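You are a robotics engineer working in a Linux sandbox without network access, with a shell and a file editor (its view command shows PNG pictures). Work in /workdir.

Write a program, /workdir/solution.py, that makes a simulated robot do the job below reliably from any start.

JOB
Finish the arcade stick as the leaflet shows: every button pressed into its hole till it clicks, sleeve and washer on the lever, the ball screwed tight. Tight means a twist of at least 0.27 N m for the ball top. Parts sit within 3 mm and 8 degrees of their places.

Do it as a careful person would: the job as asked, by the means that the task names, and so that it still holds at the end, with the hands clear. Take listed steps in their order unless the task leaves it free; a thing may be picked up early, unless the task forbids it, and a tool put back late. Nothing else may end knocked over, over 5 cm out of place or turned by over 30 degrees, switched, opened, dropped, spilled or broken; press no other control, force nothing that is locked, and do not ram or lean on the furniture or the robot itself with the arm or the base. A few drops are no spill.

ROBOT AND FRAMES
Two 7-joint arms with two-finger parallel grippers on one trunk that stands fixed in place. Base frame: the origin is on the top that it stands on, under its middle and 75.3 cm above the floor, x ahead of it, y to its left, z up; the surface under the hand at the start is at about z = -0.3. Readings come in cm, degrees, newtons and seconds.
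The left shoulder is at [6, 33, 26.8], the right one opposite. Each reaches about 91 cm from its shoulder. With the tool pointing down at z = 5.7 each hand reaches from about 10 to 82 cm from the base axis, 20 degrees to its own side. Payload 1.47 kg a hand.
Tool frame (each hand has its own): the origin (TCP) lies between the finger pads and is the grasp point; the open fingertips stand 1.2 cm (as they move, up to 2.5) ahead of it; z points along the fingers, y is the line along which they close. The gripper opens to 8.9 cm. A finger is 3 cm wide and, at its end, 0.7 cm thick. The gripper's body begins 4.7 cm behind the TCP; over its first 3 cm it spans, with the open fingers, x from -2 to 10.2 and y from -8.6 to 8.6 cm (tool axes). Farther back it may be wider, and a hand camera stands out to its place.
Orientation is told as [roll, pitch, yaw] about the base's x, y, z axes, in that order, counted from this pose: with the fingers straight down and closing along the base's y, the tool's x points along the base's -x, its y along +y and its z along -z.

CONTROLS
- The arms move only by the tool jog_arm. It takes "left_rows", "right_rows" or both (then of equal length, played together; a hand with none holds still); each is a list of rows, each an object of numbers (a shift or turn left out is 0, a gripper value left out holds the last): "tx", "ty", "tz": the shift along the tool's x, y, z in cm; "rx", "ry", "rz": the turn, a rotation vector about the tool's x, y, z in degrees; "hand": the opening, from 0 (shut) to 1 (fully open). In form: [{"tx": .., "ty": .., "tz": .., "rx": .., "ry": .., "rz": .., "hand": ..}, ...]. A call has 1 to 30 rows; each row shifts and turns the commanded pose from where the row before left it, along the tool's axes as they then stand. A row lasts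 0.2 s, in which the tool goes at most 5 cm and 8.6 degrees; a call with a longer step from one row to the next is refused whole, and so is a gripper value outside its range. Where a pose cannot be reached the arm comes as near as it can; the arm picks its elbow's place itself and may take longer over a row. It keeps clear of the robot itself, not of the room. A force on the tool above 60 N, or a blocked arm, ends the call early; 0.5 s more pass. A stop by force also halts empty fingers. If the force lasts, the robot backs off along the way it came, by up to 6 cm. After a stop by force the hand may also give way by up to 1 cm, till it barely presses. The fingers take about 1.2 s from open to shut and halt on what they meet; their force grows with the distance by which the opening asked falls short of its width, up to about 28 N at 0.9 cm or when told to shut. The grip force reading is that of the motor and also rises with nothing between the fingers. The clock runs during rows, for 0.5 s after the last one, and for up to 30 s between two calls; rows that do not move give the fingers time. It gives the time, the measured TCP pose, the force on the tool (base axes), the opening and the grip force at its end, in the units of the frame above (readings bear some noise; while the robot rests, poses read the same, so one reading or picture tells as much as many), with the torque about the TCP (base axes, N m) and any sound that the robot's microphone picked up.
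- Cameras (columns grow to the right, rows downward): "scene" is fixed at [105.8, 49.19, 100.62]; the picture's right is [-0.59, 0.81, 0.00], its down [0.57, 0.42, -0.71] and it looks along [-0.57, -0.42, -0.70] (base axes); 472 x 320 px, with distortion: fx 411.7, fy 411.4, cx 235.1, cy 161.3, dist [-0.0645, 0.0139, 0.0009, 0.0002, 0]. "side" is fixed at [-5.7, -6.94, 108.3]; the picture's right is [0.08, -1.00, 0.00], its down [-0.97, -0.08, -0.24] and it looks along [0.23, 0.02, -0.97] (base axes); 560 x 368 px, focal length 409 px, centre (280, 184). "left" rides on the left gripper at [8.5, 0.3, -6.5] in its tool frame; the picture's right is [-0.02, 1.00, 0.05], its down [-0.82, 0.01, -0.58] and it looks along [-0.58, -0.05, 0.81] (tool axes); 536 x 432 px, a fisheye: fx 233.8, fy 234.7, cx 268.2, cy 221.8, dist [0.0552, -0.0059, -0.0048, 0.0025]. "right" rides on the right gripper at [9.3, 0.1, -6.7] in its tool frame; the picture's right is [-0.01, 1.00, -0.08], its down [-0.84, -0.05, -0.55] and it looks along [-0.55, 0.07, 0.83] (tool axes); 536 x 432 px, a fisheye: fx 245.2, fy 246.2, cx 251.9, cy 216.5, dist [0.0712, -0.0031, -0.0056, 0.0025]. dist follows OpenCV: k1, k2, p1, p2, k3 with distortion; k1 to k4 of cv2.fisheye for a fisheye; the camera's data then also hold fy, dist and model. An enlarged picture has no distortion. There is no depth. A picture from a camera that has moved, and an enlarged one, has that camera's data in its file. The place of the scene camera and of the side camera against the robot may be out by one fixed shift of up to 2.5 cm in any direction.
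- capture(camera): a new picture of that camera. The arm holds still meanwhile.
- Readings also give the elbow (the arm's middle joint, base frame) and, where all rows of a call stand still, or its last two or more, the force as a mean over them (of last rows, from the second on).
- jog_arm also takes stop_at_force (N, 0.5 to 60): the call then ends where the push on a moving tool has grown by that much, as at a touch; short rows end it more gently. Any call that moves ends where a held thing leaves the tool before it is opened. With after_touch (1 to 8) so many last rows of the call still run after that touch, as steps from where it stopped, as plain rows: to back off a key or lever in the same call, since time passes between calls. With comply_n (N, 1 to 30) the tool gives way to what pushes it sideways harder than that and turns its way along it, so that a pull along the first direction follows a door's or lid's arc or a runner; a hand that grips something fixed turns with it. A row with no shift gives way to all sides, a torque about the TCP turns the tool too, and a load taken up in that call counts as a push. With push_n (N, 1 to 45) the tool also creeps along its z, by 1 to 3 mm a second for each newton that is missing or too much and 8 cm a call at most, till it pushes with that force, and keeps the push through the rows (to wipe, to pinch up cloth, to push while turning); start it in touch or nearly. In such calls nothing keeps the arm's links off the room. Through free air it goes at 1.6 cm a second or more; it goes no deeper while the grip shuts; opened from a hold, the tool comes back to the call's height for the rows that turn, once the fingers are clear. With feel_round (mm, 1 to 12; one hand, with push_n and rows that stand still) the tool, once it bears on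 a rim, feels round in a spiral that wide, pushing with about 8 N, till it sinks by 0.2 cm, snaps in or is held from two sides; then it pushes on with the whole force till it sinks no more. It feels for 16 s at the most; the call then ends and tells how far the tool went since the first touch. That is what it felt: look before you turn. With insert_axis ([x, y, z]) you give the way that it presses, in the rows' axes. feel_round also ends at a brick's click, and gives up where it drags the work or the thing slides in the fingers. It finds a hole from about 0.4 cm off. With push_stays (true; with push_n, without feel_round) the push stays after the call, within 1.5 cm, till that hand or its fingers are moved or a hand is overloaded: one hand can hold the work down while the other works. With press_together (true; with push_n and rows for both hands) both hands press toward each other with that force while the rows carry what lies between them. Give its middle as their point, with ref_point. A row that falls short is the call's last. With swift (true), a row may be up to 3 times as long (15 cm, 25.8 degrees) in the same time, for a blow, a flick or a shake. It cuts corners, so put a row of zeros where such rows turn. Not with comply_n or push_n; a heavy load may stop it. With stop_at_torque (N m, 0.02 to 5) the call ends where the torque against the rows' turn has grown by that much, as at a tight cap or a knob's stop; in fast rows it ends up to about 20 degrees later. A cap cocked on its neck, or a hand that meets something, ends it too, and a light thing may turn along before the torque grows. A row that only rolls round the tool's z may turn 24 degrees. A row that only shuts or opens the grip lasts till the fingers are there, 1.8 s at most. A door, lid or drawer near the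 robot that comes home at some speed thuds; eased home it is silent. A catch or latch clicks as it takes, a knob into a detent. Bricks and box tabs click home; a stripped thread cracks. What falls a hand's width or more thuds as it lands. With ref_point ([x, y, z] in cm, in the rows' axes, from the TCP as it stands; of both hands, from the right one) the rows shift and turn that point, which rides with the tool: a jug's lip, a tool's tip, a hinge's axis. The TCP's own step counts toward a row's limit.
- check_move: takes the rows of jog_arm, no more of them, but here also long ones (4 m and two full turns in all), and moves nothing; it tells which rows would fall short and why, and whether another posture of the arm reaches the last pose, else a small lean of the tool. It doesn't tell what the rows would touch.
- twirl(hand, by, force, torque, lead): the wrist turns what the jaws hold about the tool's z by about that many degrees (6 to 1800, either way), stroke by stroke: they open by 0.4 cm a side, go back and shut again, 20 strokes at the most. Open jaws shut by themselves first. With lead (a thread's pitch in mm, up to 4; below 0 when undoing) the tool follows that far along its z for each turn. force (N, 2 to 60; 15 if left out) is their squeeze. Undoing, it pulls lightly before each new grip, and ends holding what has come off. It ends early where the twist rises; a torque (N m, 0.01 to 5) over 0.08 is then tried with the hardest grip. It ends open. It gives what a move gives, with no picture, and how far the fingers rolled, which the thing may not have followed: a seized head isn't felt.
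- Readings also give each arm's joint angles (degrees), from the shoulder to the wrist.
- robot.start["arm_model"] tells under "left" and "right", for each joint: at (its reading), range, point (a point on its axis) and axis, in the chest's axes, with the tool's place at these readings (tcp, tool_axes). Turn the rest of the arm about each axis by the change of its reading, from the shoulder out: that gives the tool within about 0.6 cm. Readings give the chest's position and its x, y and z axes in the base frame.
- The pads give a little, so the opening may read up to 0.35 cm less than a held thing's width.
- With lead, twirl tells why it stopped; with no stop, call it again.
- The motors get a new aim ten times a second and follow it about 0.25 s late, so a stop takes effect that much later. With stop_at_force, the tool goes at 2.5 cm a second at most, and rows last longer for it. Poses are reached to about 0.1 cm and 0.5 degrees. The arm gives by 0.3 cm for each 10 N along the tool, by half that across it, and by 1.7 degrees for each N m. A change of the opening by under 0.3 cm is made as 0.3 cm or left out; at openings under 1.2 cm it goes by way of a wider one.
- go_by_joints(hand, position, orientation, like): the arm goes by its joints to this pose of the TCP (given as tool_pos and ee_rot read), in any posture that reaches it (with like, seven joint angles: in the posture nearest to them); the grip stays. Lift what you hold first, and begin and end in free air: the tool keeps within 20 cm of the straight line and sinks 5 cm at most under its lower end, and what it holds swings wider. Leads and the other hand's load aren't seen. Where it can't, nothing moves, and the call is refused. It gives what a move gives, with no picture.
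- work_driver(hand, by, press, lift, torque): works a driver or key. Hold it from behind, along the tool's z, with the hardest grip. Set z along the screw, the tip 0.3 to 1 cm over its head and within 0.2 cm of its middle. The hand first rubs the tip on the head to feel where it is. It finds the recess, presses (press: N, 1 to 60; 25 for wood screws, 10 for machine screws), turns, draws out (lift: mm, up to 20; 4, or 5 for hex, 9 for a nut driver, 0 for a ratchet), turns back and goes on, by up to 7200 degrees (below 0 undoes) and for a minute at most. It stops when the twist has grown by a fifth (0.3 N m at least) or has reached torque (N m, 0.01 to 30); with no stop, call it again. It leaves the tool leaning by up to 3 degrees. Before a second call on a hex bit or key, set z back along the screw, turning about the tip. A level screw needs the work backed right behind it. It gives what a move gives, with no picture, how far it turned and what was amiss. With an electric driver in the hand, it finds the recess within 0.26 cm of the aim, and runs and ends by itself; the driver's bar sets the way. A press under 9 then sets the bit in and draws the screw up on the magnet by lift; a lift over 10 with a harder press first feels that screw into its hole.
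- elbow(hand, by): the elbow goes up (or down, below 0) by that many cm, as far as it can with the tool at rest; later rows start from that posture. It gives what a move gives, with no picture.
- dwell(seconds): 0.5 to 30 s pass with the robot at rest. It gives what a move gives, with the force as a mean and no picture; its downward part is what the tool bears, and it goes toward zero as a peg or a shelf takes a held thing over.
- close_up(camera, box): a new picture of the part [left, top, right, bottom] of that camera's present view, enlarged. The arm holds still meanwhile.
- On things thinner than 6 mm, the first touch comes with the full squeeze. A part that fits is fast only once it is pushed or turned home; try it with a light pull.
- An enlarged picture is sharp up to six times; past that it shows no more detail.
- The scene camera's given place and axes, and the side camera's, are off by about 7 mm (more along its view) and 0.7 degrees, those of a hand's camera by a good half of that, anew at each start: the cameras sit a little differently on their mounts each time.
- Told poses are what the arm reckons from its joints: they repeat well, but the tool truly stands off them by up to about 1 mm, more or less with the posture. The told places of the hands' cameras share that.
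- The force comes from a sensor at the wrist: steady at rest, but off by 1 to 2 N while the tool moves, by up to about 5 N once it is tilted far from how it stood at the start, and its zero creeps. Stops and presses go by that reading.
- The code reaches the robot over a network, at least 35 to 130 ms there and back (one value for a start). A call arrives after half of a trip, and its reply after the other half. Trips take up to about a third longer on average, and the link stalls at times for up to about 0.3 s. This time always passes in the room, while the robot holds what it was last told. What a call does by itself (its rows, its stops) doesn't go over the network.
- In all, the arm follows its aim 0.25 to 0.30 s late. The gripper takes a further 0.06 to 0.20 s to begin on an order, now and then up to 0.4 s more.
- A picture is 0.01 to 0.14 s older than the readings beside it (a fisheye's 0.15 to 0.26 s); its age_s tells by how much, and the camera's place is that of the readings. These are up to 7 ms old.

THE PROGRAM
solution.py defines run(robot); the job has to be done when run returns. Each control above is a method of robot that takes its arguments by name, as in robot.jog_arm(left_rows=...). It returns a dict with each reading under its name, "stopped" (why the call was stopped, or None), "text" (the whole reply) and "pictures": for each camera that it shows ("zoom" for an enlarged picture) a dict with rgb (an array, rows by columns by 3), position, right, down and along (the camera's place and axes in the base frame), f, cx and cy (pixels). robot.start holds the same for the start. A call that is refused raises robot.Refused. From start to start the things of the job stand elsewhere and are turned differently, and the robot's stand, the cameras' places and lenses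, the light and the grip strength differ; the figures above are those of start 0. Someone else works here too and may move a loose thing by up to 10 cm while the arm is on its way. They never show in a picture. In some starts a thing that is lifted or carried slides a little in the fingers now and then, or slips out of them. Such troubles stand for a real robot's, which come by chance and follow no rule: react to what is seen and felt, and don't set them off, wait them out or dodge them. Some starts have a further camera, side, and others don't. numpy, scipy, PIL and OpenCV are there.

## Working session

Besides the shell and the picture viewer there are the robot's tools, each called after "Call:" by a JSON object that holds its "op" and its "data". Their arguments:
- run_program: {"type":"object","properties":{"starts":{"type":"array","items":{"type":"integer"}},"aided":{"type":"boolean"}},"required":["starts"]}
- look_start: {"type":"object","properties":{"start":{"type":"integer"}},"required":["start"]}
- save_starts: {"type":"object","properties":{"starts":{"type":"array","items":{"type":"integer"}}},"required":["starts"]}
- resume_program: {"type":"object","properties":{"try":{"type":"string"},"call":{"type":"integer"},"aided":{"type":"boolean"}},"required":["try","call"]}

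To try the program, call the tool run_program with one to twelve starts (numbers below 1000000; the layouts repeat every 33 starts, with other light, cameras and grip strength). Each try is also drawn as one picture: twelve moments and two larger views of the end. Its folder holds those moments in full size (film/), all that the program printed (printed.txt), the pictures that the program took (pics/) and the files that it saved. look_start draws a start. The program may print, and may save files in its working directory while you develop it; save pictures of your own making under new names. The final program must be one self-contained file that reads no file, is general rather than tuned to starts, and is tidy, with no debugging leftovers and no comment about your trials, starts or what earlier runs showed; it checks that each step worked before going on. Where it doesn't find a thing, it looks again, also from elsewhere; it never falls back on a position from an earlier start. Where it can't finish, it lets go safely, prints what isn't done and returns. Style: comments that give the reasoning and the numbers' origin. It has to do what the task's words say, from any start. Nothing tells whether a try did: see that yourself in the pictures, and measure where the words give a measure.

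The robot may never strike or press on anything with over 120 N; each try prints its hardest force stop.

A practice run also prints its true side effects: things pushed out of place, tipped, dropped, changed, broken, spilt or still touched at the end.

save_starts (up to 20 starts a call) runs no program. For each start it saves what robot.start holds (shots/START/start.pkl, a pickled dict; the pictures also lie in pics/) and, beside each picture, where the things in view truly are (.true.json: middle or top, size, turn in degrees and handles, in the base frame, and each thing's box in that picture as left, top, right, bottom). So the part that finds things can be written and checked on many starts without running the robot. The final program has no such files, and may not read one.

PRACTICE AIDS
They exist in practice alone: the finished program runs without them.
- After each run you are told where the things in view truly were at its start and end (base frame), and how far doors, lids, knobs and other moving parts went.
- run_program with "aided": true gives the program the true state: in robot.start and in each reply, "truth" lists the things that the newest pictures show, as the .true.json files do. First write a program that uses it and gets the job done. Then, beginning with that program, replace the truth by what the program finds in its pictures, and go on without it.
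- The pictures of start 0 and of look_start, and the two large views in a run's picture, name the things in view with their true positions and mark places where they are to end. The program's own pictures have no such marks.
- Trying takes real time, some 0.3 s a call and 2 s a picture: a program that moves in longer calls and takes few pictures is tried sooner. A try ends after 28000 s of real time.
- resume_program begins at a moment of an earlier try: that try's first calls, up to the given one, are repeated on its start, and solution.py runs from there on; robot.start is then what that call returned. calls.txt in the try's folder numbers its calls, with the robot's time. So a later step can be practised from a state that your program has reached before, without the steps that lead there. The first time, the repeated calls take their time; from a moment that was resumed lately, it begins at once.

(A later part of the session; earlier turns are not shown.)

Call:
{"op": "run_program", "data": {"starts": [123,91,66,49,47,53], "aided": true}}

```text
start 123: the program ran to its end; ended at 1635 s after 1501 calls; force stops 0; side effects: none; picture: runs/022_start123/film.png
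truly, at the start (base frame, cm): arcade stick case middle [45.4, 9.6, 3.9], turned 98.0 degrees; shaft sleeve middle [33.4, 0.1, 0.3], turned -79.0 degrees; dust washer middle [34.7, 29.4, 1.4], turned 77.0 degrees; large red pushbutton middle [50.8, 35.7, 1.4], turned -180.0 degrees; large yellow pushbutton middle [43.8, 30.5, 1.4], turned -61.0 degrees; large green pushbutton middle [66.9, 18.7, 0.5], turned -22.0 degrees; large blue pushbutton middle [61.8, -0.5, 1.4], turned 55.0 degrees; large blue pushbutton middle [34.5, -23.9, 0.5], turned 177.0 degrees; large red pushbutton middle [50.5, 45.2, 0.5], turned 145.0 degrees; large yellow pushbutton middle [66.3, -6.6, 1.4], turned 18.0 degrees; large green pushbutton middle [50.9, -11.2, 1.4], turned -77.0 degrees; small white pushbutton middle [46.4, -22.5, 1.4], turned -29.0 degrees; small orange pushbutton middle [52.2, 25.7, 1.4], turned -104.0 degrees; small orange pushbutton middle [57.5, -20.9, 1.4], turned 2.0 degrees; small white pushbutton middle [63.0, 9.7, 1.4], turned -142.0 degrees; ball top middle [27.0, 34.3, 0.8], turned 11.0 degrees
truly, at the end (base frame, cm): arcade stick case middle [45.5, 9.6, 3.9], turned 98.0 degrees; shaft sleeve middle [33.4, 0.3, -0.2], turned -84.0 degrees; dust washer middle [34.7, 29.4, 1.4], turned 77.0 degrees; large red pushbutton middle [48.2, 12.0, 4.0], turned 134.0 degrees; large yellow pushbutton middle [47.8, 15.5, 4.0], turned -32.0 degrees; large green pushbutton middle [44.2, 15.0, 4.0], turned -14.0 degrees; large blue pushbutton middle [44.3, 18.5, 4.0], turned 65.0 degrees; large blue pushbutton middle [50.0, 8.9, 4.0], turned -173.0 degrees; large red pushbutton middle [46.4, 8.4, 4.0], turned 165.0 degrees; large yellow pushbutton middle [44.6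, 11.5, 4.0], turned 38.0 degrees; large green pushbutton middle [47.9, 19.0, 4.0], turned -28.0 degrees; small white pushbutton middle [38.7, 17.7, 4.0], turned 2.0 degrees; small orange pushbutton middle [39.6, 10.9, 4.0], turned -93.0 degrees; small orange pushbutton middle [39.2, 14.3, 4.0], turned 40.0 degrees; small white pushbutton middle [40.1, 7.5, 4.0], turned -93.0 degrees; ball top middle [27.0, 34.3, 0.8], turned 11.0 degrees
CRASH   File "solution.py", line 282, in call
    reply = getattr(self.robot, control)(**arguments)
  File "solution.py", line 2227, in call
    if len(_Rec.calls) > 1500: raise RuntimeError('too many calls')
                               ^^^^^^^^^^^^^^^^^^^^^^^^^^^^^^^^^^^^
RuntimeError: too many calls

start 91: the program ran to its end; ended at 1012 s after 614 calls; force stops 0; side effects: none; picture: runs/022_start91/film.png
truly, at the start (base frame, cm): arcade stick case middle [50.8, 8.9, 4.5], turned 104.0 degrees; shaft sleeve middle [59.1, 39.5, 1.8], turned 91.0 degrees; dust washer middle [40.7, 31.8, 1.9], turned 87.0 degrees; large red pushbutton middle [75.3, -12.7, 1.0], turned -122.0 degrees; large yellow pushbutton middle [58.5, -16.3, 2.0], turned 158.0 degrees; large green pushbutton middle [50.3, -20.0, 2.0], turned 75.0 degrees; large blue pushbutton middle [61.4, 31.5, 2.0], turned 79.0 degrees; large blue pushbutton middle [74.6, -0.2, 1.0], turned -60.0 degrees; large red pushbutton middle [63.4, 11.1, 2.0], turned 138.0 degrees; large yellow pushbutton middle [31.8, 36.0, 1.0], turned 172.0 degrees; large green pushbutton middle [68.0, -1.3, 2.0], turned -123.0 degrees; small white pushbutton middle [47.9, -7.7, 2.0], turned 57.0 degrees; small orange pushbutton middle [54.8, 27.9, 2.0], turned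 -143.0 degrees; small orange pushbutton middle [71.0, 38.5, 1.0], turned 40.0 degrees; small white pushbutton middle [41.7, -21.6, 2.0], turned 12.0 degrees; ball top middle [77.6, 30.4, 1.3], turned -111.0 degrees
truly, at the end (base frame, cm): arcade stick case middle [50.7, 8.9, 4.5], turned 104.0 degrees; shaft sleeve middle [54.0, 1.6, 6.2], turned -3.0 degrees; dust washer middle [54.1, 1.7, 5.2], turned -3.0 degrees; large red pushbutton middle [51.8, 7.8, 4.6], turned -20.0 degrees; large yellow pushbutton middle [49.7, 10.9, 4.6], turned 151.0 degrees; large green pushbutton middle [52.2, 18.8, 4.6], turned 57.0 degrees; large blue pushbutton middle [55.5, 8.7, 4.6], turned 10.0 degrees; large blue pushbutton middle [48.5, 17.9, 4.6], turned -12.0 degrees; large red pushbutton middle [53.3, 11.7, 4.6], turned 171.0 degrees; large yellow pushbutton middle [52.5, 15.2, 4.6], turned 143.0 degrees; large green pushbutton middle [48.8, 14.3, 4.6], turned -113.0 degrees; small white pushbutton middle [45.4, 6.2, 4.6], turned 170.0 degrees; small orange pushbutton middle [44.6, 9.6, 4.6], turned 116.0 degrees; small orange pushbutton middle [43.8, 13.1, 4.6], turned -71.0 degrees; small white pushbutton middle [42.9, 16.5, 4.6], turned 142.0 degrees; ball top middle [53.9, 1.6, 9.0], turned 155.0 degrees
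The arcade stick is finished.

start 66: the program ran to its end; ended at 1030 s after 587 calls; force stops 0; side effects: none; picture: runs/022_start66/film.png
truly, at the start (base frame, cm): arcade stick case middle [32.8, -3.0, 4.6], turned -78.0 degrees; shaft sleeve middle [23.5, -34.8, 1.8], turned 27.0 degrees; dust washer middle [44.5, -24.7, 1.9], turned -92.0 degrees; large red pushbutton middle [50.5, 29.9, 1.0], turned 127.0 degrees; large yellow pushbutton middle [30.4, -20.2, 2.0], turned 62.0 degrees; large green pushbutton middle [13.0, -11.1, 1.0], turned 99.0 degrees; large blue pushbutton middle [44.7, -16.6, 2.0], turned -43.0 degrees; large blue pushbutton middle [46.3, 36.4, 1.0], turned -44.0 degrees; large red pushbutton middle [34.6, -35.6, 2.0], turned -144.0 degrees; large yellow pushbutton middle [13.5, -22.2, 1.0], turned -4.0 degrees; large green pushbutton middle [41.7, 23.6, 2.0], turned 140.0 degrees; small white pushbutton middle [19.5, 28.1, 2.0], turned -47.0 degrees; small orange pushbutton middle [33.0, -23.5, 2.0], turned 57.0 degrees; small orange pushbutton middle [51.7, -36.1, 1.0], turned 12.0 degrees; small white pushbutton middle [24.7, 23.0, 2.0], turned -45.0 degrees; ball top middle [33.0, 21.4, 2.3], turned 146.0 degrees
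truly, at the end (base frame, cm): arcade stick case middle [32.9, -3.0, 4.6], turned -78.0 degrees; shaft sleeve middle [29.9, 4.5, 6.3], turned -62.0 degrees; dust washer middle [29.8, 4.5, 5.3], turned -72.0 degrees; large red pushbutton middle [30.1, -5.8, 4.6], turned 116.0 degrees; large yellow pushbutton middle [30.9, -9.3, 4.6], turned 42.0 degrees; large green pushbutton middle [34.6, -8.6, 4.6], turned 131.0 degrees; large blue pushbutton middle [28.1, -2.6, 4.6], turned -146.0 degrees; large blue pushbutton middle [34.8, -12.2, 4.6], turned -13.0 degrees; large red pushbutton middle [31.8, -1.9, 4.6], turned -123.0 degrees; large yellow pushbutton middle [33.9, -5.0, 4.6], turned 58.0 degrees; large green pushbutton middle [31.0, -13.0, 4.6], turned 119.0 degrees; small white pushbutton middle [38.3, -0.5, 4.6], turned -179.0 degrees; small orange pushbutton middle [39.8, -7.5, 4.6], turned 88.0 degrees; small orange pushbutton middle [39.0, -4.0, 4.6], turned 33.0 degrees; small white pushbutton middle [40.5, -11.0, 4.6], turned -22.0 degrees; ball top middle [29.9, 4.5, 9.1], turned 157.0 degrees
The arcade stick is finished.

start 49: the program ran to its end; ended at 984 s after 562 calls; force stops 0; side effects: none; picture: runs/022_start49/film.png
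truly, at the start (base frame, cm): arcade stick case middle [33.2, -15.6, 4.2], turned -85.0 degrees; shaft sleeve middle [45.3, -18.1, 1.6], turned -5.0 degrees; dust washer middle [44.0, -38.7, 1.7], turned -103.0 degrees; large red pushbutton middle [31.9, -34.2, 1.8], turned -141.0 degrees; large blue pushbutton middle [42.2, -45.5, 1.8], turned 123.0 degrees; large red pushbutton middle [20.9, -19.6, 1.8], turned 8.0 degrees; large yellow pushbutton middle [48.0, 12.3, 0.9], turned 79.0 degrees; large yellow pushbutton middle [47.9, -49.9, 0.9], turned -93.0 degrees; large blue pushbutton middle [17.2, -13.0, 1.8], turned -130.0 degrees; large green pushbutton middle [42.2, 5.4, 1.8], turned -116.0 degrees; large green pushbutton middle [47.9, 17.5, 0.9], turned -157.0 degrees; small orange pushbutton middle [22.8, 13.4, 1.8], turned 53.0 degrees; small white pushbutton middle [17.7, 4.1, 1.8], turned 43.0 degrees; small white pushbutton middle [36.8, -38.2, 1.8], turned -153.0 degrees; small orange pushbutton middle [23.4, -52.3, 0.9], turned 95.0 degrees; ball top middle [17.9, -5.6, 2.1], turned 92.0 degrees
truly, at the end (base frame, cm): arcade stick case middle [33.1, -15.5, 4.2], turned -85.0 degrees; shaft sleeve middle [31.1, -8.0, 5.9], turned -78.0 degrees; dust washer middle [31.1, -8.1, 4.9], turned -123.0 degrees; large red pushbutton middle [32.2, -14.3, 4.3], turned -131.0 degrees; large blue pushbutton middle [30.2, -17.8, 4.3], turned 144.0 degrees; large red pushbutton middle [34.1, -20.9, 4.3], turned 108.0 degrees; large yellow pushbutton middle [33.9, -24.4, 4.3], turned 100.0 degrees; large yellow pushbutton middle [28.6, -14.6, 4.3], turned -11.0 degrees; large blue pushbutton middle [33.8, -17.5, 4.3], turned -69.0 degrees; large green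 pushbutton middle [30.5, -21.2, 4.3], turned -148.0 degrees; large green pushbutton middle [30.2, -24.7, 4.3], turned 122.0 degrees; small orange pushbutton middle [38.6, -13.7, 4.3], turned 59.0 degrees; small white pushbutton middle [39.1, -20.5, 4.3], turned 55.0 degrees; small white pushbutton middle [38.8, -17.1, 4.3], turned -112.0 degrees; small orange pushbutton middle [39.4, -23.9, 4.3], turned -125.0 degrees; ball top middle [31.2, -8.0, 8.5], turned -8.0 degrees
The arcade stick is finished.

start 47: the program ran to its end; ended at 1269 s after 666 calls; force stops 0; side effects: none; picture: runs/022_start47/film.png
truly, at the start (base frame, cm): arcade stick case middle [41.9, -20.3, 3.8], turned 131.0 degrees; shaft sleeve middle [69.1, -9.9, 1.2], turned 136.0 degrees; dust washer middle [50.2, 3.5, 1.3], turned 58.0 degrees; large red pushbutton middle [46.8, -49.8, 0.4], turned -48.0 degrees; large yellow pushbutton middle [59.9, 5.3, 1.3], turned -116.0 degrees; large green pushbutton middle [18.1, -44.4, 0.4], turned 89.0 degrees; large blue pushbutton middle [58.6, -25.3, 1.3], turned -5.0 degrees; large blue pushbutton middle [23.0, -37.8, 1.3], turned -165.0 degrees; large red pushbutton middle [48.6, -4.3, 1.3], turned -25.0 degrees; large yellow pushbutton middle [54.2, -2.5, 1.3], turned 151.0 degrees; large green pushbutton middle [26.0, -24.3, 1.3], turned 104.0 degrees; small white pushbutton middle [61.1, -11.4, 1.3], turned 66.0 degrees; small orange pushbutton middle [24.3, -28.8, 1.3], turned 22.0 degrees; small orange pushbutton middle [70.8, -14.6, 0.4], turned -7.0 degrees; small white pushbutton middle [40.2, -49.8, 1.3], turned -165.0 degrees; ball top middle [31.3, -49.6, 1.6], turned 56.0 degrees
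truly, at the end (base frame, cm): arcade stick case middle [41.5, -20.8, 3.8], turned 129.0 degrees; shaft sleeve middle [48.1, -28.4, 4.9], turned 151.0 degrees; dust washer middle [47.3, -25.8, 4.4], turned 116.0 degrees; large red pushbutton middle [42.9, -21.3, 3.9], turned 61.0 degrees; large yellow pushbutton middle [40.4, -14.6, 3.9], turned -120.0 degrees; large green pushbutton middle [38.7, -11.5, 3.9], turned 177.0 degrees; large blue pushbutton middle [35.9, -13.8, 3.9], turned -8.0 degrees; large blue pushbutton middle [45.8, -19.0, 3.9], turned -115.0 degrees; large red pushbutton middle [42.6, -17.2, 3.9], turned -37.0 degrees; large yellow pushbutton middle [39.8, -19.5, 3.9], turned 156.0 degrees; large green pushbutton middle [37.6, -16.9, 3.9], turned 107.0 degrees; small white pushbutton middle [38.0, -25.3, 3.9], turned 125.0 degrees; small orange pushbutton middle [35.9, -22.7, 3.9], turned -25.0 degrees; small orange pushbutton middle [33.7, -20.1, 3.9], turned 50.0 degrees; small white pushbutton middle [31.5, -17.4, 3.9], turned -112.0 degrees; ball top middle [47.4, -25.9, 8.1], turned -145.0 degrees
The arcade stick is finished.

start 53: the program ran to its end; ended at 918 s after 556 calls; force stops 0; side effects: none; picture: runs/022_start53/film.png
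truly, at the start (base frame, cm): arcade stick case middle [57.5, 3.2, 4.6], turned 85.0 degrees; shaft sleeve middle [45.0, 32.3, 1.9], turned -113.0 degrees; dust washer middle [47.5, 26.3, 2.1], turned 81.0 degrees; large red pushbutton middle [68.1, -24.4, 2.1], turned 92.0 degrees; large yellow pushbutton middle [74.4, -22.9, 2.1], turned -4.0 degrees; large green pushbutton middle [46.1, -19.7, 2.1], turned -166.0 degrees; large blue pushbutton middle [64.0, 36.4, 2.1], turned 71.0 degrees; large blue pushbutton middle [68.8, -11.6, 2.1], turned 105.0 degrees; large red pushbutton middle [59.2, 25.4, 2.1], turned 121.0 degrees; large yellow pushbutton middle [76.8, 27.7, 1.2], turned 81.0 degrees; large green pushbutton middle [76.4, -8.9, 1.5], turned -49.0 degrees; small white pushbutton middle [67.9, 23.2, 2.1], turned -112.0 degrees; small orange pushbutton middle [73.3, 15.7, 2.1], turned 115.0 degrees; small orange pushbutton middle [43.8, 8.2, 2.1], turned 57.0 degrees; small white pushbutton middle [70.1, 5.1, 2.1], turned -72.0 degrees; ball top middle [71.7, 28.9, 2.4], turned 171.0 degrees
truly, at the end (base frame, cm): arcade stick case middle [57.6, 3.2, 4.6], turned 85.0 degrees; shaft sleeve middle [58.2, -4.7, 6.3], turned -17.0 degrees; dust washer middle [58.2, -4.7, 5.3], turned 116.0 degrees; large red pushbutton middle [60.8, 5.0, 4.7], turned 151.0 degrees; large yellow pushbutton middle [61.1, 8.5, 4.7], turned 74.0 degrees; large green pushbutton middle [62.0, 12.0, 4.7], turned -165.0 degrees; large blue pushbutton middle [58.3, 12.3, 4.7], turned 52.0 degrees; large blue pushbutton middle [61.9, 1.5, 4.7], turned 129.0 degrees; large red pushbutton middle [58.2, 1.8, 4.7], turned -168.0 degrees; large yellow pushbutton middle [57.2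, 5.3, 4.7], turned 20.0 degrees; large green pushbutton middle [57.5, 8.8, 4.7], turned -90.0 degrees; small white pushbutton middle [51.8, 2.3, 4.7], turned -92.0 degrees; small orange pushbutton middle [52.1, 5.7, 4.7], turned 78.0 degrees; small orange pushbutton middle [52.4, 9.2, 4.7], turned 55.0 degrees; small white pushbutton middle [52.6, 12.7, 4.7], turned -140.0 degrees; ball top middle [58.3, -4.6, 9.0], turned -6.0 degrees
The arcade stick is finished.
```

```bash
cd /workdir/dev; ls; wc -l src/*; cat sumlog.sh; N=200 W=200 ./sumlog.sh 47 | head -150
```

```text
armfit.py
ba0.py
base0.py
build.py
ed.py
exp_survey.py
hooks.py
lib.py
m.png
m2.png
mont.py
p1.py
p2.py
p3.py
p4.py
p5.py
pics.py
restore.py
show.py
src
sumlog.sh
t1.py
t2.py
t3.py
t_bench.py
t_cal.py
t_case.py
t_cloud.py
t_leaf.py
t_lean.py
t_lean2.py
t_mock.py
t_parts.py
t_plan.py
t_prof.py
t_thread.py
truth.py
x1.py
x3.npy
x3b.npy
    86 src/a_core.py
   268 src/b_arm.py
    84 src/c_view.py
   109 src/d_edges.py
   118 src/e_case.py
   110 src/f_bench.py
   299 src/g_parts.py
   185 src/h_room.py
   317 src/i_survey.py
   163 src/j_plan.py
   437 src/k_job.py
  2176 total
#!/bin/bash
for n in "$@"; do d=$(ls -d /workdir/runs/*_start$n | tail -1); echo "== $n ($((n%33))) done $(grep -c DONE $d/log.txt) clicks $(grep -c 'press True' $d/log.txt) felt $(grep -c 'lowered 0.5' $d/log.txt)"; grep -E 'TROUBLE|  <|real|NO PLAN|REPLAN|SLID|PUT|Error|File|REFUSED|CLOSER|SHOWN|press False|\] twirl' $d/log.txt | grep -v '< twirl.*rose to the torque' | sed 's/the twist at the wrist rose to the torque asked for/TIGHT/' | cut -c1-${W:-140} | head -${N:-22}; done
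== 47 (14) done 15 clicks 12 felt 17
[144] CLOSER ball [31.3, -49.56, 1.48] 0.58
[329] TROUBLE upper button 2 it is not in the fingers
[397] REFUSED go_by_joints it found no way there; nothing moved
[548] SLID ERR [-0.0, -0.04, -0.0] tilt 52/1
[601] PUT [50.25, 3.45, 1.23] 0.0 0.03
[661] twirl None 720.0 -0.16
[662] twirl TIGHT 111.0 -0.1
[666] real 1857.05 cpu 67.3
```

```bash
cd /workdir/dev; cat src/k_job.py
```

```text
# ------------------------------------------------------------------------------------ the job

NEAR_FIT = (0.4, 0.25, 0.15, 0.1)  # the reaches of a fit to a picture from close by
BARE_SPOT = np.array([-4.6, 3.0, 0])  # on the panel, between the lever and the holes
PRESSES = (16, 26, 35, 43, 49, 53)  # push fits take up to 42 N; the robot stops itself at 60
TIGHT = 0.36  # N m: a third over the 0.27 that is asked for, as the sensor is a little off


class Job:
    """The steps of the work.  Each checks its outcome and raises Trouble if that is wrong."""

    def __init__(self, robot):
        self.bench = Bench(robot)
        self.arms, self.room, self.case = self.bench.arms, self.bench.room, self.bench.case
        self.planner = Planner(self.bench)
        self.steps = []   # the leaflet's steps, each a list of seats
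        self.done = []    # the seats whose parts are in and fast
        self.lost = None  # a part that has gone astray, as it was last seen
        self.holds_taken = collections.Counter()  # for each seat

    def prepare(self):
        self.bench.get_ready()
        for twist in (0, 45, 90):  # a further tour is turned, to see the bench from elsewhere
            try:
                self.bench.survey(twist)
                self.touch_panel()
                break
            except Trouble as trouble:  #dev
                _log('TROUBLE', trouble)  #dev
                if twist == 90:  #dev
                    raise  #dev
            except Trouble:
                if twist == 90:
                    raise
        shapes, colours = self.bench.shapes, self.bench.colours
        for n, row in enumerate(('small', 'upper', 'lower')):
            shape = shapes['large button' if n else 'small button']
            self.steps.append([Seat(f'{row} button {i % 4 + 1}', self.case, shape, HOLES[i], colours[i])
                               for i in range(4 * n, 4 * n + 4)])
        for name in ('sleeve', 'washer', 'ball'):
            self.steps.append([Seat(name, self.case, shapes[name], LEVER)])
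        _dump(self)  #dev

    def touch_panel(self):
        """Each hand views the panel from close by and touches it: pictures leave heights in doubt."""
        views, heights = [], []
        for arm in reversed(self.arms):
            aims = self.planner.presses(arm, self.case.at(BARE_SPOT), [0])
            if not aims:
                continue
            first = nearest(aims)
            second = max(aims, key=lambda aim: angle(aim.axes[:, 0], first.axes[:, 0]) - 30 * aim.cost)
            for aim in (first, second):
                self.hover(aim)
                views.append(self.view_case(arm))
                if copy.copy(self.case).refit(views[-1:]) < GOOD_FIT:
                    raise Trouble('the case is no longer where it was seen')
            if arm.feel(second.position - 1.3 * UP - arm.position, 4):
                heights.append(arm.position[2] - fingertip(0))
            self.rise(arm)
        _log('touched', np.array(heights) - self.case.middle[2])  #dev
        if heights and abs(np.mean(heights) - self.case.middle[2]) < 0.7:
            self.bench.recalibrate(views, np.mean(heights))

    def hover(self, aim):
        self.room.make_way(aim.arm)
        if not aim.arm.hold:
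            aim.arm.set_opening(aim.opening)
        if not is_over(aim, 0.3, 2):
            self.room.travel(aim.arm, aim.joints)

    @staticmethod
    def rise(arm, way=UP):
        arm.glide(arm.position + HOVER * way, pace=0.3, within=1)

    def reach_down(self, aim):
        """Brings the open fingers down round a part."""
        arm = aim.arm
        arm.set_opening(aim.opening)
        arm.glide(aim.position + (HOVER - 1.5) * aim.way, aim.axes)
        if arm.feel(aim.position - arm.position, 5) and norm(aim.position - arm.position) > 0.3:
            tips = [(0, side * (aim.opening / 2 + 0.3), fingertip(aim.opening)) for side in (1, -1)]
            self.room.add_clutter(arm.position + tips @ arm.axes.T)  # so the next try differs
            self.rise(arm, aim.way)
            raise Trouble('the fingers met something on the way down to it')
        if aim.hold.by_ends:  # it lies in a tight spot, so the fingers take what depth there is
            arm.feel(-0.6 * aim.way, 3, row=0.09)

    # -------------------------------------------------------------------------------- looking

    def view_case(self, arm):
        """A picture of the panel between the fingers and the camera."""
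        place = 0.6 * arm.position + 0.4 * Camera(arm).eye
        return self.bench.look(arm, np.append(place[:2], self.case.middle[2]), 9)

    def check_case(self, arm):
        """Measures the case from close by.  If it has been moved, finds it anew and gives False."""
        before = self.case.middle, self.case.axes
        score = self.case.refit([self.view_case(arm)])
        _log('case', score, self.case.middle - before[0])  #dev
        if score < GOOD_FIT:
            self.case.middle, self.case.axes = before
            self.bench.find_case([self.case.middle[:2]])
        return score >= GOOD_FIT

    def check_part(self, arm, part):
        """Measures a loose part from close by."""
        def fit(guess):
            return guess.fit([view], NEAR_FIT, (0.5, 0.5, 0.02, 10, 10))

        view, shape, seen = self.bench.look(arm, part.middle, 3.2), part.shape, copy.copy(part)
        if fit(seen) < 0.75 or part.tilt > 0:  # it may have rolled a little, or toppled
            axes = [part.axis] if shape.kind == 'ball' else np.vstack([
                turn(np.arange(-30, 31, 10)[:, None] * UP) @ part.axis,
                directions([0, LYING[shape.kind], 180], 10)])
            base = part.middle - shape.depth(part.axis) * UP
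            poses = [Part(shape, base + shape.depth(axis) * UP, axis) for axis in axes]
            guesses = Spot([view], part.middle).guesses(poses, grid(0, np.eye(3), (1.4, 1.4), 0.2), 3)
            guess = max(guesses, key=fit)
            if guess.score > seen.score + 0.03:
                seen = guess
        _log('hover', seen.score, seen.middle - part.middle, 'hue', round(float(angle(seen.seen_colour([view]), part.colour))), _true(seen))  #dev
        # Shadow changes a hue by a few degrees; orange and yellow, the nearest, are 20 apart.
        if seen.score < GOOD_FIT or angle(seen.seen_colour([view]), part.colour) > 17:
            self.room.things.remove(part)
            self.lost = part
            raise Trouble('it is no longer where it was seen')
        part.middle, part.axis = seen.middle, seen.axis
        if shape.kind == 'ball':
            part.find_thread([view])
        self.bench.settle(part)

    def check_grip(self, arm):
        # The fingers were told to shut 1 cm farther than the part lets them.
        if arm.opening < arm.hold.width - 0.65:
            self.lost, arm.hold = arm.load, None
            raise Trouble('it is not in the fingers')

    def check_hold(self, arm):
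        """Measures how the part lies in the fingers: as it was taken, unless it has clearly slid."""
        self.check_grip(arm)
        part, shape = arm.load, arm.hold.shape
        view = self.bench.look(arm, part.middle, 3.2)
        leans = [0] if shape.kind == 'ball' else range(-80, 81, 8)
        poses = [part.turned_to(axis) for axis in turn(np.outer(leans, arm.axes[:, 1])) @ part.axis]
        guesses = Spot([view], part.middle).guesses(poses, grid(0, arm.axes[:, ::2], (1.2, 1.2), 0.15), 3)
        slid = max(guesses, key=lambda guess: guess.fit([view], NEAR_FIT, (0.5, 0.05, 0.5, 2, 15), arm.axes))
        part.fit([view], NEAR_FIT, (0.2, 0.05, 0.015, 0.2, 0.2), arm.axes)
        _log('hold', part.score, part.into(arm.position, arm.axes).middle - arm.hold.middle, 'slid', slid.score, (slid.middle - part.middle) @ arm.axes, angle(slid.axis, part.axis), _true(part, arm.axes))  #dev
        # One picture leaves the distance in doubt, and the freer fit gains up to 0.12 by that.
        slight = angle(slid.axis, part.axis) < 4 and norm(slid.middle - part.middle) < 0.3
        if slid.score > part.score + (0.15 if slight else 0.08):
            part = slid
            _log('SLID', _true(part, arm.axes))  #dev
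        if part.score > 0.4:  # else it hardly shows between the fingers
            arm.hold = part.into(arm.position, arm.axes)

    def check_thread(self, arm):
        """Holds the ball out to the other hand's camera, and spins it till its thread shows."""
        other = self.arms[arm is self.arms[0]]
        eye = self.case.middle + (0, 8 * arm.side, 28)
        if not (self.bench.stand(arm, eye, eye + (0, 30 * other.side, -10)) and self.bench.point_camera(
                other, arm.position + 24 * arm.axes[:, 2] + 11 * UP, arm.load.middle)):
            return
        for last in sorted((-135, -45, 45, 135), reverse=bool(arm.joints[6] > 0)):
            joints = np.append(arm.joints[:6], last)
            if self.room.gap(arm, joints[None])[0] > 1:
                self.room.travel(arm, joints)
                ball = arm.load
                view = self.bench.look(other, ball.middle, 3.2)
                if ball.fit([view], NEAR_FIT) > GOOD_FIT and ball.find_thread([view]):
                    _log('SHOWN', ball.score, angle(ball.axis, arm.load.axis), _true(ball))  #dev
                    if angle(ball.axis, arm.load.axis) > 7:  # more than the picture is off
                        arm.hold = arm.hold.turned_to(ball.axis @ arm.axes)
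                    return
                _log('SHOWN not', ball.score, _true(ball))  #dev

    def check_seated(self, arm, seat, proud):
        """Measures the part in its seat, where it may stand up to so much over its final height."""
        home = seat.pose(seat.home)
        view = self.bench.look(arm, home.middle, 3.2)
        part = max((seat.pose(seat.home + rise) for rise in np.arange(0, proud, 0.3)), key=lambda part: part.fit(
            [view], NEAR_FIT, (0.1, 0.1, 0.3, 5, 5), floor=self.case.middle[2] - 0.1))
        off = part.middle - home.middle
        _log('seated', part.score, off, part.tilt, _true(home))  #dev
        if part.score < 0.45 or norm(off[:2]) > 0.35 or off[2] > proud or part.tilt > 8:
            self.lost = home
            raise Trouble('it is not in its place')

    # -------------------------------------------------------------------------------- carrying

    def choose(self, seat):
        """A part that suits the seat, its first pick, and where that takes it."""
        def suits(part):
            if part.shape is not seat.shape or seat.colour is None:
                return part.shape is seat.shape
            # Print and plastic differ in hue, so a part has the nearest of the leaflet's colours.
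            colours = np.array([other.colour for step in self.steps for other in step if other.shape is seat.shape])
            return angle(colours[angle(part.colour, colours).argmin()], seat.colour) < 8

        for twist in (0, self.room.random.uniform(20, 70)):
            if twist:
                self.bench.take_stock(twist)
            # One that lies needs more room at the seat, so it goes before the seats fill up.
            for part in sorted(filter(suits, self.bench.parts), key=lambda part: -part.tilt):
                plan = self.planner.plan(part, seat, part)
                if plan:
                    return part, *plan
                _log('NO PLAN', seat.name, part.middle, part.tilt); _dump(self)  #dev
        raise Trouble('no hand can take it' if any(map(suits, self.bench.parts)) else 'it is not in sight')

    def pick_up(self, part, aim):
        """Takes the part; False if, seen from close by, it needs another plan."""
        arm, shape = aim.arm, part.shape
        _log('PICK', shape.name, arm.name, part.middle, part.tilt, 'lam', 180 - aim.hold.tilt, 'cost', aim.cost)  #dev
        for _ in range(3):
            self.hover(aim)
            self.check_part(arm, part)
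            aim = nearest(self.planner.picks(arm, aim.hold, part, part))
            if not aim or is_over(aim):
                break
        if not (aim and is_over(aim)):
            _log('REPLAN'); _dump(self)  #dev
            return False
        self.reach_down(aim)
        self.room.things.remove(part)
        arm.set_opening(aim.hold.width - 1)
        arm.hold = hold = part.into(arm.position, arm.axes)
        # Shutting centres the part between the pads and squares it to them.
        hold.middle[1] = 0
        if aim.hold.by_ends:
            hold.axis = aim.hold.axis
        elif shape.kind != 'ball':
            hold.axis = unit(hold.axis * (1, 0, 1)) * np.sign(hold.axis @ aim.hold.axis)
        _log('gripped', arm.opening - hold.width, arm.force)  #dev
        self.rise(arm, aim.way)
        self.check_grip(arm)
        if shape.kind == 'washer':  # its peg stays behind
            self.room.add_clutter(part.foot[None])
        return True

    def bring(self, arm, goal):
        """Carries the part over a goal and measures it there; the aim, or None if there is none."""
        measured = False
        for _ in range(5):
            aim = nearest(self.planner.places(arm, arm.hold, goal))
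            if not aim or (measured and is_over(aim)):
                return aim
            self.hover(aim)
            self.check_hold(arm)
            measured = isinstance(goal, Part) or self.check_case(arm)
        raise Trouble('the hand does not get it over its goal')

    def put_down(self, arm):
        """Sets the held part down on the mat: upright, else on its side, else as it can."""
        shape = arm.hold.shape
        rests = [arm.rest] * isinstance(arm.rest, Part) + self.planner.rests(shape, 0)
        rests = sorted(rests + self.planner.rests(shape, LYING[shape.kind]), key=lambda rest: rest.tilt > 0)
        rests += self.planner.rests(shape, 180 - arm.hold.tilt)
        aim = next(filter(None, (self.bring(arm, rest) for rest in rests)), None)
        if not aim:
            raise Trouble('there is no room to put it down')
        _log('PUT', aim.target.middle, aim.target.tilt, aim.cost)  #dev
        arm.glide(aim.position + (HOVER - 1.5) * aim.way, aim.axes)
        if not arm.feel(aim.position + 0.4 * aim.way - arm.position, 5):
            arm.feel(-0.5 * aim.way, 3, row=0.06)
        _log('down', arm.position - aim.position, arm.force)  #dev
        part, arm.hold = arm.load, None
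        self.bench.settle(part)
        self.room.things.append(part)
        arm.set_opening(aim.opening)
        self.rise(arm, aim.way)
        self.check_part(arm, part)

    # -------------------------------------------------------------------------------- fitting

    def lower(self, aim, seat):
        """Lowers the part into its seat; False, and back above it, if it doesn't go in."""
        arm = aim.arm
        depth = seat.pose(seat.mouth).middle[2] - aim.target.middle[2]
        enough = min(0.4 * depth, 0.3)  # heights are known to about 0.15 cm
        arm.glide(aim.position + (depth + 1) * UP, aim.axes, pace=0.4)
        # The touch is light: from about 6 N on, a part tilts in the fingers.
        arm.feel(aim.position - arm.position, 3, row=0.09)
        _log('lowered 0', depth, arm.position - aim.position, arm.force)  #dev
        for _ in range(3):  # the sleeve and the washer have two rims to pass
            if enough < arm.position[2] - aim.position[2] < depth + 0.5:
                arm.jog(REST, push_n=3, feel_round=5, insert_axis=(-UP @ arm.axes).tolist())
                _log('lowered 0.5', depth, arm.position - aim.position, arm.force)  #dev
        self.check_grip(arm)
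        if arm.position[2] - aim.position[2] <= enough:
            return True
        arm.glide(aim.position + HOVER * UP, pace=0.3, within=1)
        return False

    def insert(self, seat):
        """Fetches the seat's part and puts it in, in as many holds as that takes."""
        while self.holds_taken[seat] < 12:
            self.holds_taken[seat] += 1
            part, pick, goal = self.choose(seat)
            arm = pick.arm
            arm.rest = part if seat.shape.kind == 'washer' else goal  # it goes back on its peg
            if not self.pick_up(part, pick):
                continue
            # The ball's outline doesn't tell where its thread is, once it has rolled.
            if seat.shape.kind == 'ball' and self.holds_taken[seat] > 1:
                self.check_thread(arm)
            tries = itertools.takewhile(bool, (self.bring(arm, seat) for _ in range(3)))
            if any(self.lower(aim, seat) for aim in tries):
                if seat.shape.kind == 'ball':  # start the thread while the ball is held straight
                    arm.call('twirl', hand=arm.name, by=540, torque=TIGHT, lead=1.0)
                arm.hold = None
                arm.set_opening(2 * seat.shape.radius + 0.5)
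                self.rise(arm)
                self.check_seated(arm, seat, seat.play)
                return self.case.filled.append(seat)
            self.put_down(arm)
        raise Trouble('it does not go in')

    def press(self, seat):
        """Presses a button home with the shut fingers."""
        top = seat.pose(seat.home).middle + seat.shape.height / 2 * UP
        aim = nearest([aim for arm in self.arms for aim in self.planner.presses(arm, top, (0, 10, -10, 20, -20))])
        if not aim:
            raise Trouble('no hand can press it')
        arm = aim.arm
        self.hover(aim)
        clicks = arm.readings['clicks']
        arm.glide(aim.position + UP, aim.axes, pace=0.4)
        arm.feel(-2.7 * UP, 8, row=0.2)
        home = aim.position[2] - 0.5
        if arm.position[2] < home - 0.45:  # the panel lies 0.7 under a button's top
            self.rise(arm)
            self.case.filled.remove(seat)
            raise Trouble('it is not in its hole')
        clicked = arm.push(PRESSES, clicks)
        # One that makes no click under the whole force, yet lies level with the rest, was home.
        level = arm.position[2] < home + 0.2
        _log('press', clicked, arm.position[2] - home, angle(arm.axes[:, 2], -UP), arm.force)  #dev
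        self.rise(arm)
        if not (clicked or level):
            self.check_case(arm)
            raise Trouble('it did not click home')

    def screw(self, seat):
        """Screws the ball down till it is tight.  The lever's M6 thread has a lead of 1 mm."""
        hold = min(holds(seat.shape), key=lambda item: item[0] - item[1].tilt)[1]
        for _ in range(2):  # the second time from the case as it was measured
            aim = nearest([aim for arm in self.arms for aim in self.planner.places(arm, hold, seat)])
            if not aim:
                raise Trouble('no hand can turn it')
            self.hover(aim)
            self.check_case(aim.arm)
        arm = aim.arm
        self.reach_down(aim._replace(position=aim.position - 0.15 * UP))
        for _ in range(4):  # the thread has four to five turns
            stop = arm.call('twirl', hand=arm.name, by=720, torque=TIGHT, lead=1.0)
            _log('twirl', stop, arm.readings.get('fingers rolled'), arm.position[2] - aim.position[2])  #dev
            if stop:
                break
        arm.set_opening(aim.opening)
        self.rise(arm)
        if 'torque' not in (stop or ''):
            raise Trouble('it did not get tight')
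        self.check_seated(arm, seat, 0.3)

    def finish(self, seat):
        if seat not in self.case.filled:
            self.insert(seat)
        if seat.shape.kind == 'button':
            self.press(seat)
        if seat.shape.kind == 'ball':
            self.screw(seat)
        self.done.append(seat)
        _log('DONE', seat.name, self.arms[0].readings['time_s'])  #dev

    # -------------------------------------------------------------------------------- the whole

    def empty_hands(self):
        """After trouble: lifts the hands clear, and puts down what they still hold."""
        for arm in self.arms:
            if arm.hold:
                arm.call('dwell', seconds=1.0)  # time for the fingers to shut if the part is gone
                with contextlib.suppress(Trouble):
                    self.check_grip(arm)
            if self.room.gap(arm, arm.joints[None])[0] < 0:
                self.rise(arm)
            if arm.hold:
                self.put_down(arm)

    def find_lost(self, seat):
        """Looks for a part that went astray on its way to the seat: there first, then around."""
        lost, place = self.lost, seat.pose(seat.home).middle
        arm = min(self.arms, key=lambda arm: norm(arm.position - place))
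        if seat in self.case.filled and lost.shape is seat.shape:
            self.case.filled.remove(seat)
        try:
            if lost.shape is not seat.shape or norm(across(lost.middle - place, UP)) > 1:
                raise Trouble('it was not over its seat')
            arm.set_opening(2 * seat.shape.radius + 1.2)
            self.check_seated(arm, seat, seat.play)
            self.case.filled.append(seat)
        except Trouble:
            self.bench.search(lost)
        finally:
            self.lost = None

    def work(self):
        """Takes the steps in their order.  A seat that gives trouble is tried up to six times."""
        for seat in itertools.chain(*self.steps):
            for tries_left in range(5, -1, -1):
                try:
                    self.empty_hands()
                    if self.lost:
                        self.find_lost(seat)
                    self.finish(seat)
                    break
                except Trouble as trouble:
                    _log('TROUBLE', seat.name, trouble); _dump(self)  #dev
                    if not tries_left:
                        raise Trouble(f'{seat.name}: {trouble}') from trouble

    def run(self):
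        try:
            self.prepare()
            self.work()
            print('The arcade stick is finished.')
        except (Trouble, self.bench.robot.Refused) as trouble:
            left = [seat.name for step in self.steps for seat in step if seat not in self.done]
            print(f"Stopped at {trouble}.  Not done: {', '.join(left) or 'all of it'}.")
        for ending in (self.empty_hands, self.room.make_way):
            with contextlib.suppress(Trouble):
                ending()


def run(robot):
    Job(robot).run()
```

```bash
cd /workdir/dev; d=$(ls -d /workdir/runs/*_start47 | tail -1); grep -n 'DONE lower button 4' $d/log.txt; awk '/DONE lower button 4/{f=1} f' $d/log.txt | cut -c1-220
```

```text
190:[537] DONE lower button 4 772.7
[537] DONE lower button 4 772.7
[537] PICK sleeve right [69.05, -9.86, 1.08] 0.0 lam 0.0 cost 0.0
[541] hover 0.92 [0.12, -0.04, -0.0] hue 2 ERR [-0.04, -0.01, -0.12] tilt 0/0
[544] gripped -0.08 [0.3, 0.3, 0.2]
[548] hold 0.55 [0.06, -0.01, 0.0] slid 0.81 [-0.01, -0.01, 0.0] 52.51 ERR [0.01, -0.03, -0.01] tilt 0/1
[548] SLID ERR [-0.0, -0.04, -0.0] tilt 52/1
[549] case 0.87 [-0.01, -0.05, -0.01]
[553] hold 0.44 [0.01, 0.0, 0.0] slid 0.27 [1.47, 0.0, 0.98] 4.15 ERR [0.07, -0.03, 0.1] tilt 0/52
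[554] case 0.76 [-0.18, -0.13, 0.09]
[556] lowered 0 2.06 [-0.0, -0.15, 1.35] [0.4, -0.2, 0.5]
[557] lowered 0.5 2.06 [-0.11, -1.28, 0.59] [-2.1, 2.2, 0.6]
[558] lowered 0.5 2.06 [-0.36, -1.28, -0.88] [-0.3, 0.3, 1.2]
[561] seated 0.55 [-0.1, -0.03, -0.21] 3.91 ERR [0.47, 1.32, 0.57] tilt 0/90
[561] DONE sleeve 831.0
[561] PICK washer right [50.14, 3.54, 1.23] 0.0 lam 0.0 cost 0.0
[565] hover 0.79 [0.11, -0.1, 0.0] hue 1 ERR [0.05, -0.05, -0.07] tilt 3/0
[568] gripped -0.15 [0.2, 0.4, 0.2]
[572] hold 0.83 [0.15, -0.05, 0.01] slid 0.84 [-0.09, 0.01, 0.09] 0.46 ERR [0.11, -0.04, 0.07] tilt 0/0
[573] case 0.79 [0.22, 0.15, -0.06]
[575] lowered 0 2.26 [0.0, -0.0, 0.6] [0.2, 0.3, 0.6]
[576] lowered 0.5 2.26 [-0.27, 0.29, 0.59] [-0.5, -7.3, 4.2]
[577] lowered 0.5 2.26 [-0.19, 0.01, 0.63] [-2.5, 5.9, 3.1]
[578] lowered 0.5 2.26 [-0.3, -0.02, 0.61] [0.9, -0.6, 3.7]
[581] hold 0.81 [-0.28, 0.0, 0.0] slid 0.82 [-0.01, 0.0, 0.01] 0.84 ERR [0.04, -0.05, 0.11] tilt 0/1
[582] case 0.8 [0.01, -0.01, -0.01]
[585] lowered 0 2.26 [-0.01, -0.01, 0.65] [0.0, 0.4, 0.9]
[586] lowered 0.5 2.26 [-0.32, 0.26, 0.62] [-0.4, 1.7, 3.8]
[587] lowered 0.5 2.26 [-0.6, -0.15, 0.64] [7.1, -1.2, 0.0]
[588] lowered 0.5 2.26 [-0.67, -0.21, 0.64] [3.1, -1.0, 2.0]
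[590] hold 0.81 [-0.0, 0.01, 0.01] slid 0.82 [0.02, 0.0, -0.01] 0.93 ERR [0.02, -0.08, 0.11] tilt 0/1
[591] case 0.81 [-0.22, -0.21, -0.01]
[594] lowered 0 2.26 [0.09, 0.03, 0.64] [0.1, 0.4, 1.2]
[595] lowered 0.5 2.26 [-0.36, 0.01, 0.63] [0.9, 0.3, 1.3]
[596] lowered 0.5 2.26 [-0.28, -0.27, 0.63] [0.1, -0.9, 3.2]
[597] lowered 0.5 2.26 [-0.0, -0.26, 0.65] [0.5, 0.5, 1.4]
[601] hold 0.82 [-0.01, -0.02, 0.01] slid 0.83 [-0.13, 0.02, 0.13] 0.77 ERR [0.02, -0.04, 0.09] tilt 0/1
[601] PUT [50.25, 3.45, 1.23] 0.0 0.03
[604] down [-0.01, -0.02, -0.03] [0.4, 0.5, 0.8]
[607] hover 0.82 [-0.0, 0.03, 0.01] hue 1 ERR [0.04, -0.05, -0.1] tilt 0/0
[607] PICK washer right [50.24, 3.45, 1.2] 0.0 lam 0.0 cost 0.0
[609] hover 0.87 [-0.02, -0.0, 0.0] hue 0 ERR [0.02, -0.05, -0.09] tilt 0/0
[612] gripped -0.2 [0.3, 0.7, 0.6]
[616] hold 0.81 [0.01, -0.02, 0.01] slid 0.82 [-0.04, 0.0, 0.04] 0.39 ERR [0.06, -0.01, 0.07] tilt 0/1
[617] case 0.8 [-0.06, -0.12, -0.01]
[619] lowered 0 2.26 [0.04, 0.02, 0.7] [0.5, 0.5, 1.0]
[620] lowered 0.5 2.26 [-0.27, -0.18, 0.7] [3.3, -0.5, 1.9]
[621] lowered 0.5 2.26 [-0.28, -0.03, 0.67] [1.1, 0.3, 0.6]
[622] lowered 0.5 2.26 [-0.26, -0.31, 0.62] [1.3, 0.7, 1.1]
[625] hold 0.83 [0.2, -0.01, 0.01] slid 0.82 [-0.04, 0.0, 0.04] 0.13 ERR [0.06, -0.08, 0.07] tilt 0/0
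[626] case 0.79 [-0.08, -0.1, 0.0]
[628] lowered 0 2.26 [-0.06, -0.04, 0.68] [0.4, 0.5, 1.0]
[629] lowered 0.5 2.26 [-0.32, 0.14, -0.39] [0.3, 0.4, 1.2]
[632] seated 0.69 [-0.16, 0.08, -0.05] 1.98 ERR [0.19, -0.16, -0.04] tilt 0/0
[632] DONE washer 1120.0
[632] PICK ball right [31.34, -49.49, 1.54] 0.0 lam 0.0 cost 1.85
[637] hover 0.95 [0.0, -0.09, -0.03] hue 1 ERR [-0.05, 0.02, -0.09] tilt 0/0
[637] thread 0.0 [0.0, 0.0, 1.0]
[640] gripped -0.03 [0.7, 0.3, 0.5]
[644] hold 1.0 [0.04, -0.07, 0.02] slid 1.0 [-0.06, 0.0, 0.05] 0.0 ERR [-0.0, -0.08, 0.11] tilt 0/1
[645] case 0.79 [-0.08, -0.01, -0.01]
[647] lowered 0 0.59 [-0.09, 0.04, -0.08] [1.7, 1.1, -0.3]
[651] seated 0.96 [-0.03, 0.11, 0.18] 0.0 ERR [0.01, -0.07, -0.23] tilt 0/0
[655] case 0.6 [-0.09, 0.08, 0.02]
[658] case 0.58 [0.04, 0.01, 0.02]
[661] twirl None 720.0 -0.16
[662]   < twirl 1262.6 the twist at the wrist rose to the torque asked for []
[662] twirl the twist at the wrist rose to the torque asked for 111.0 -0.1
[664] seated 0.98 [0.0, -0.02, -0.1] 0.0 ERR [-0.0, 0.07, 0.01] tilt 0/0
[664] DONE ball 1264.4
[666] real 1857.05 cpu 67.3
```

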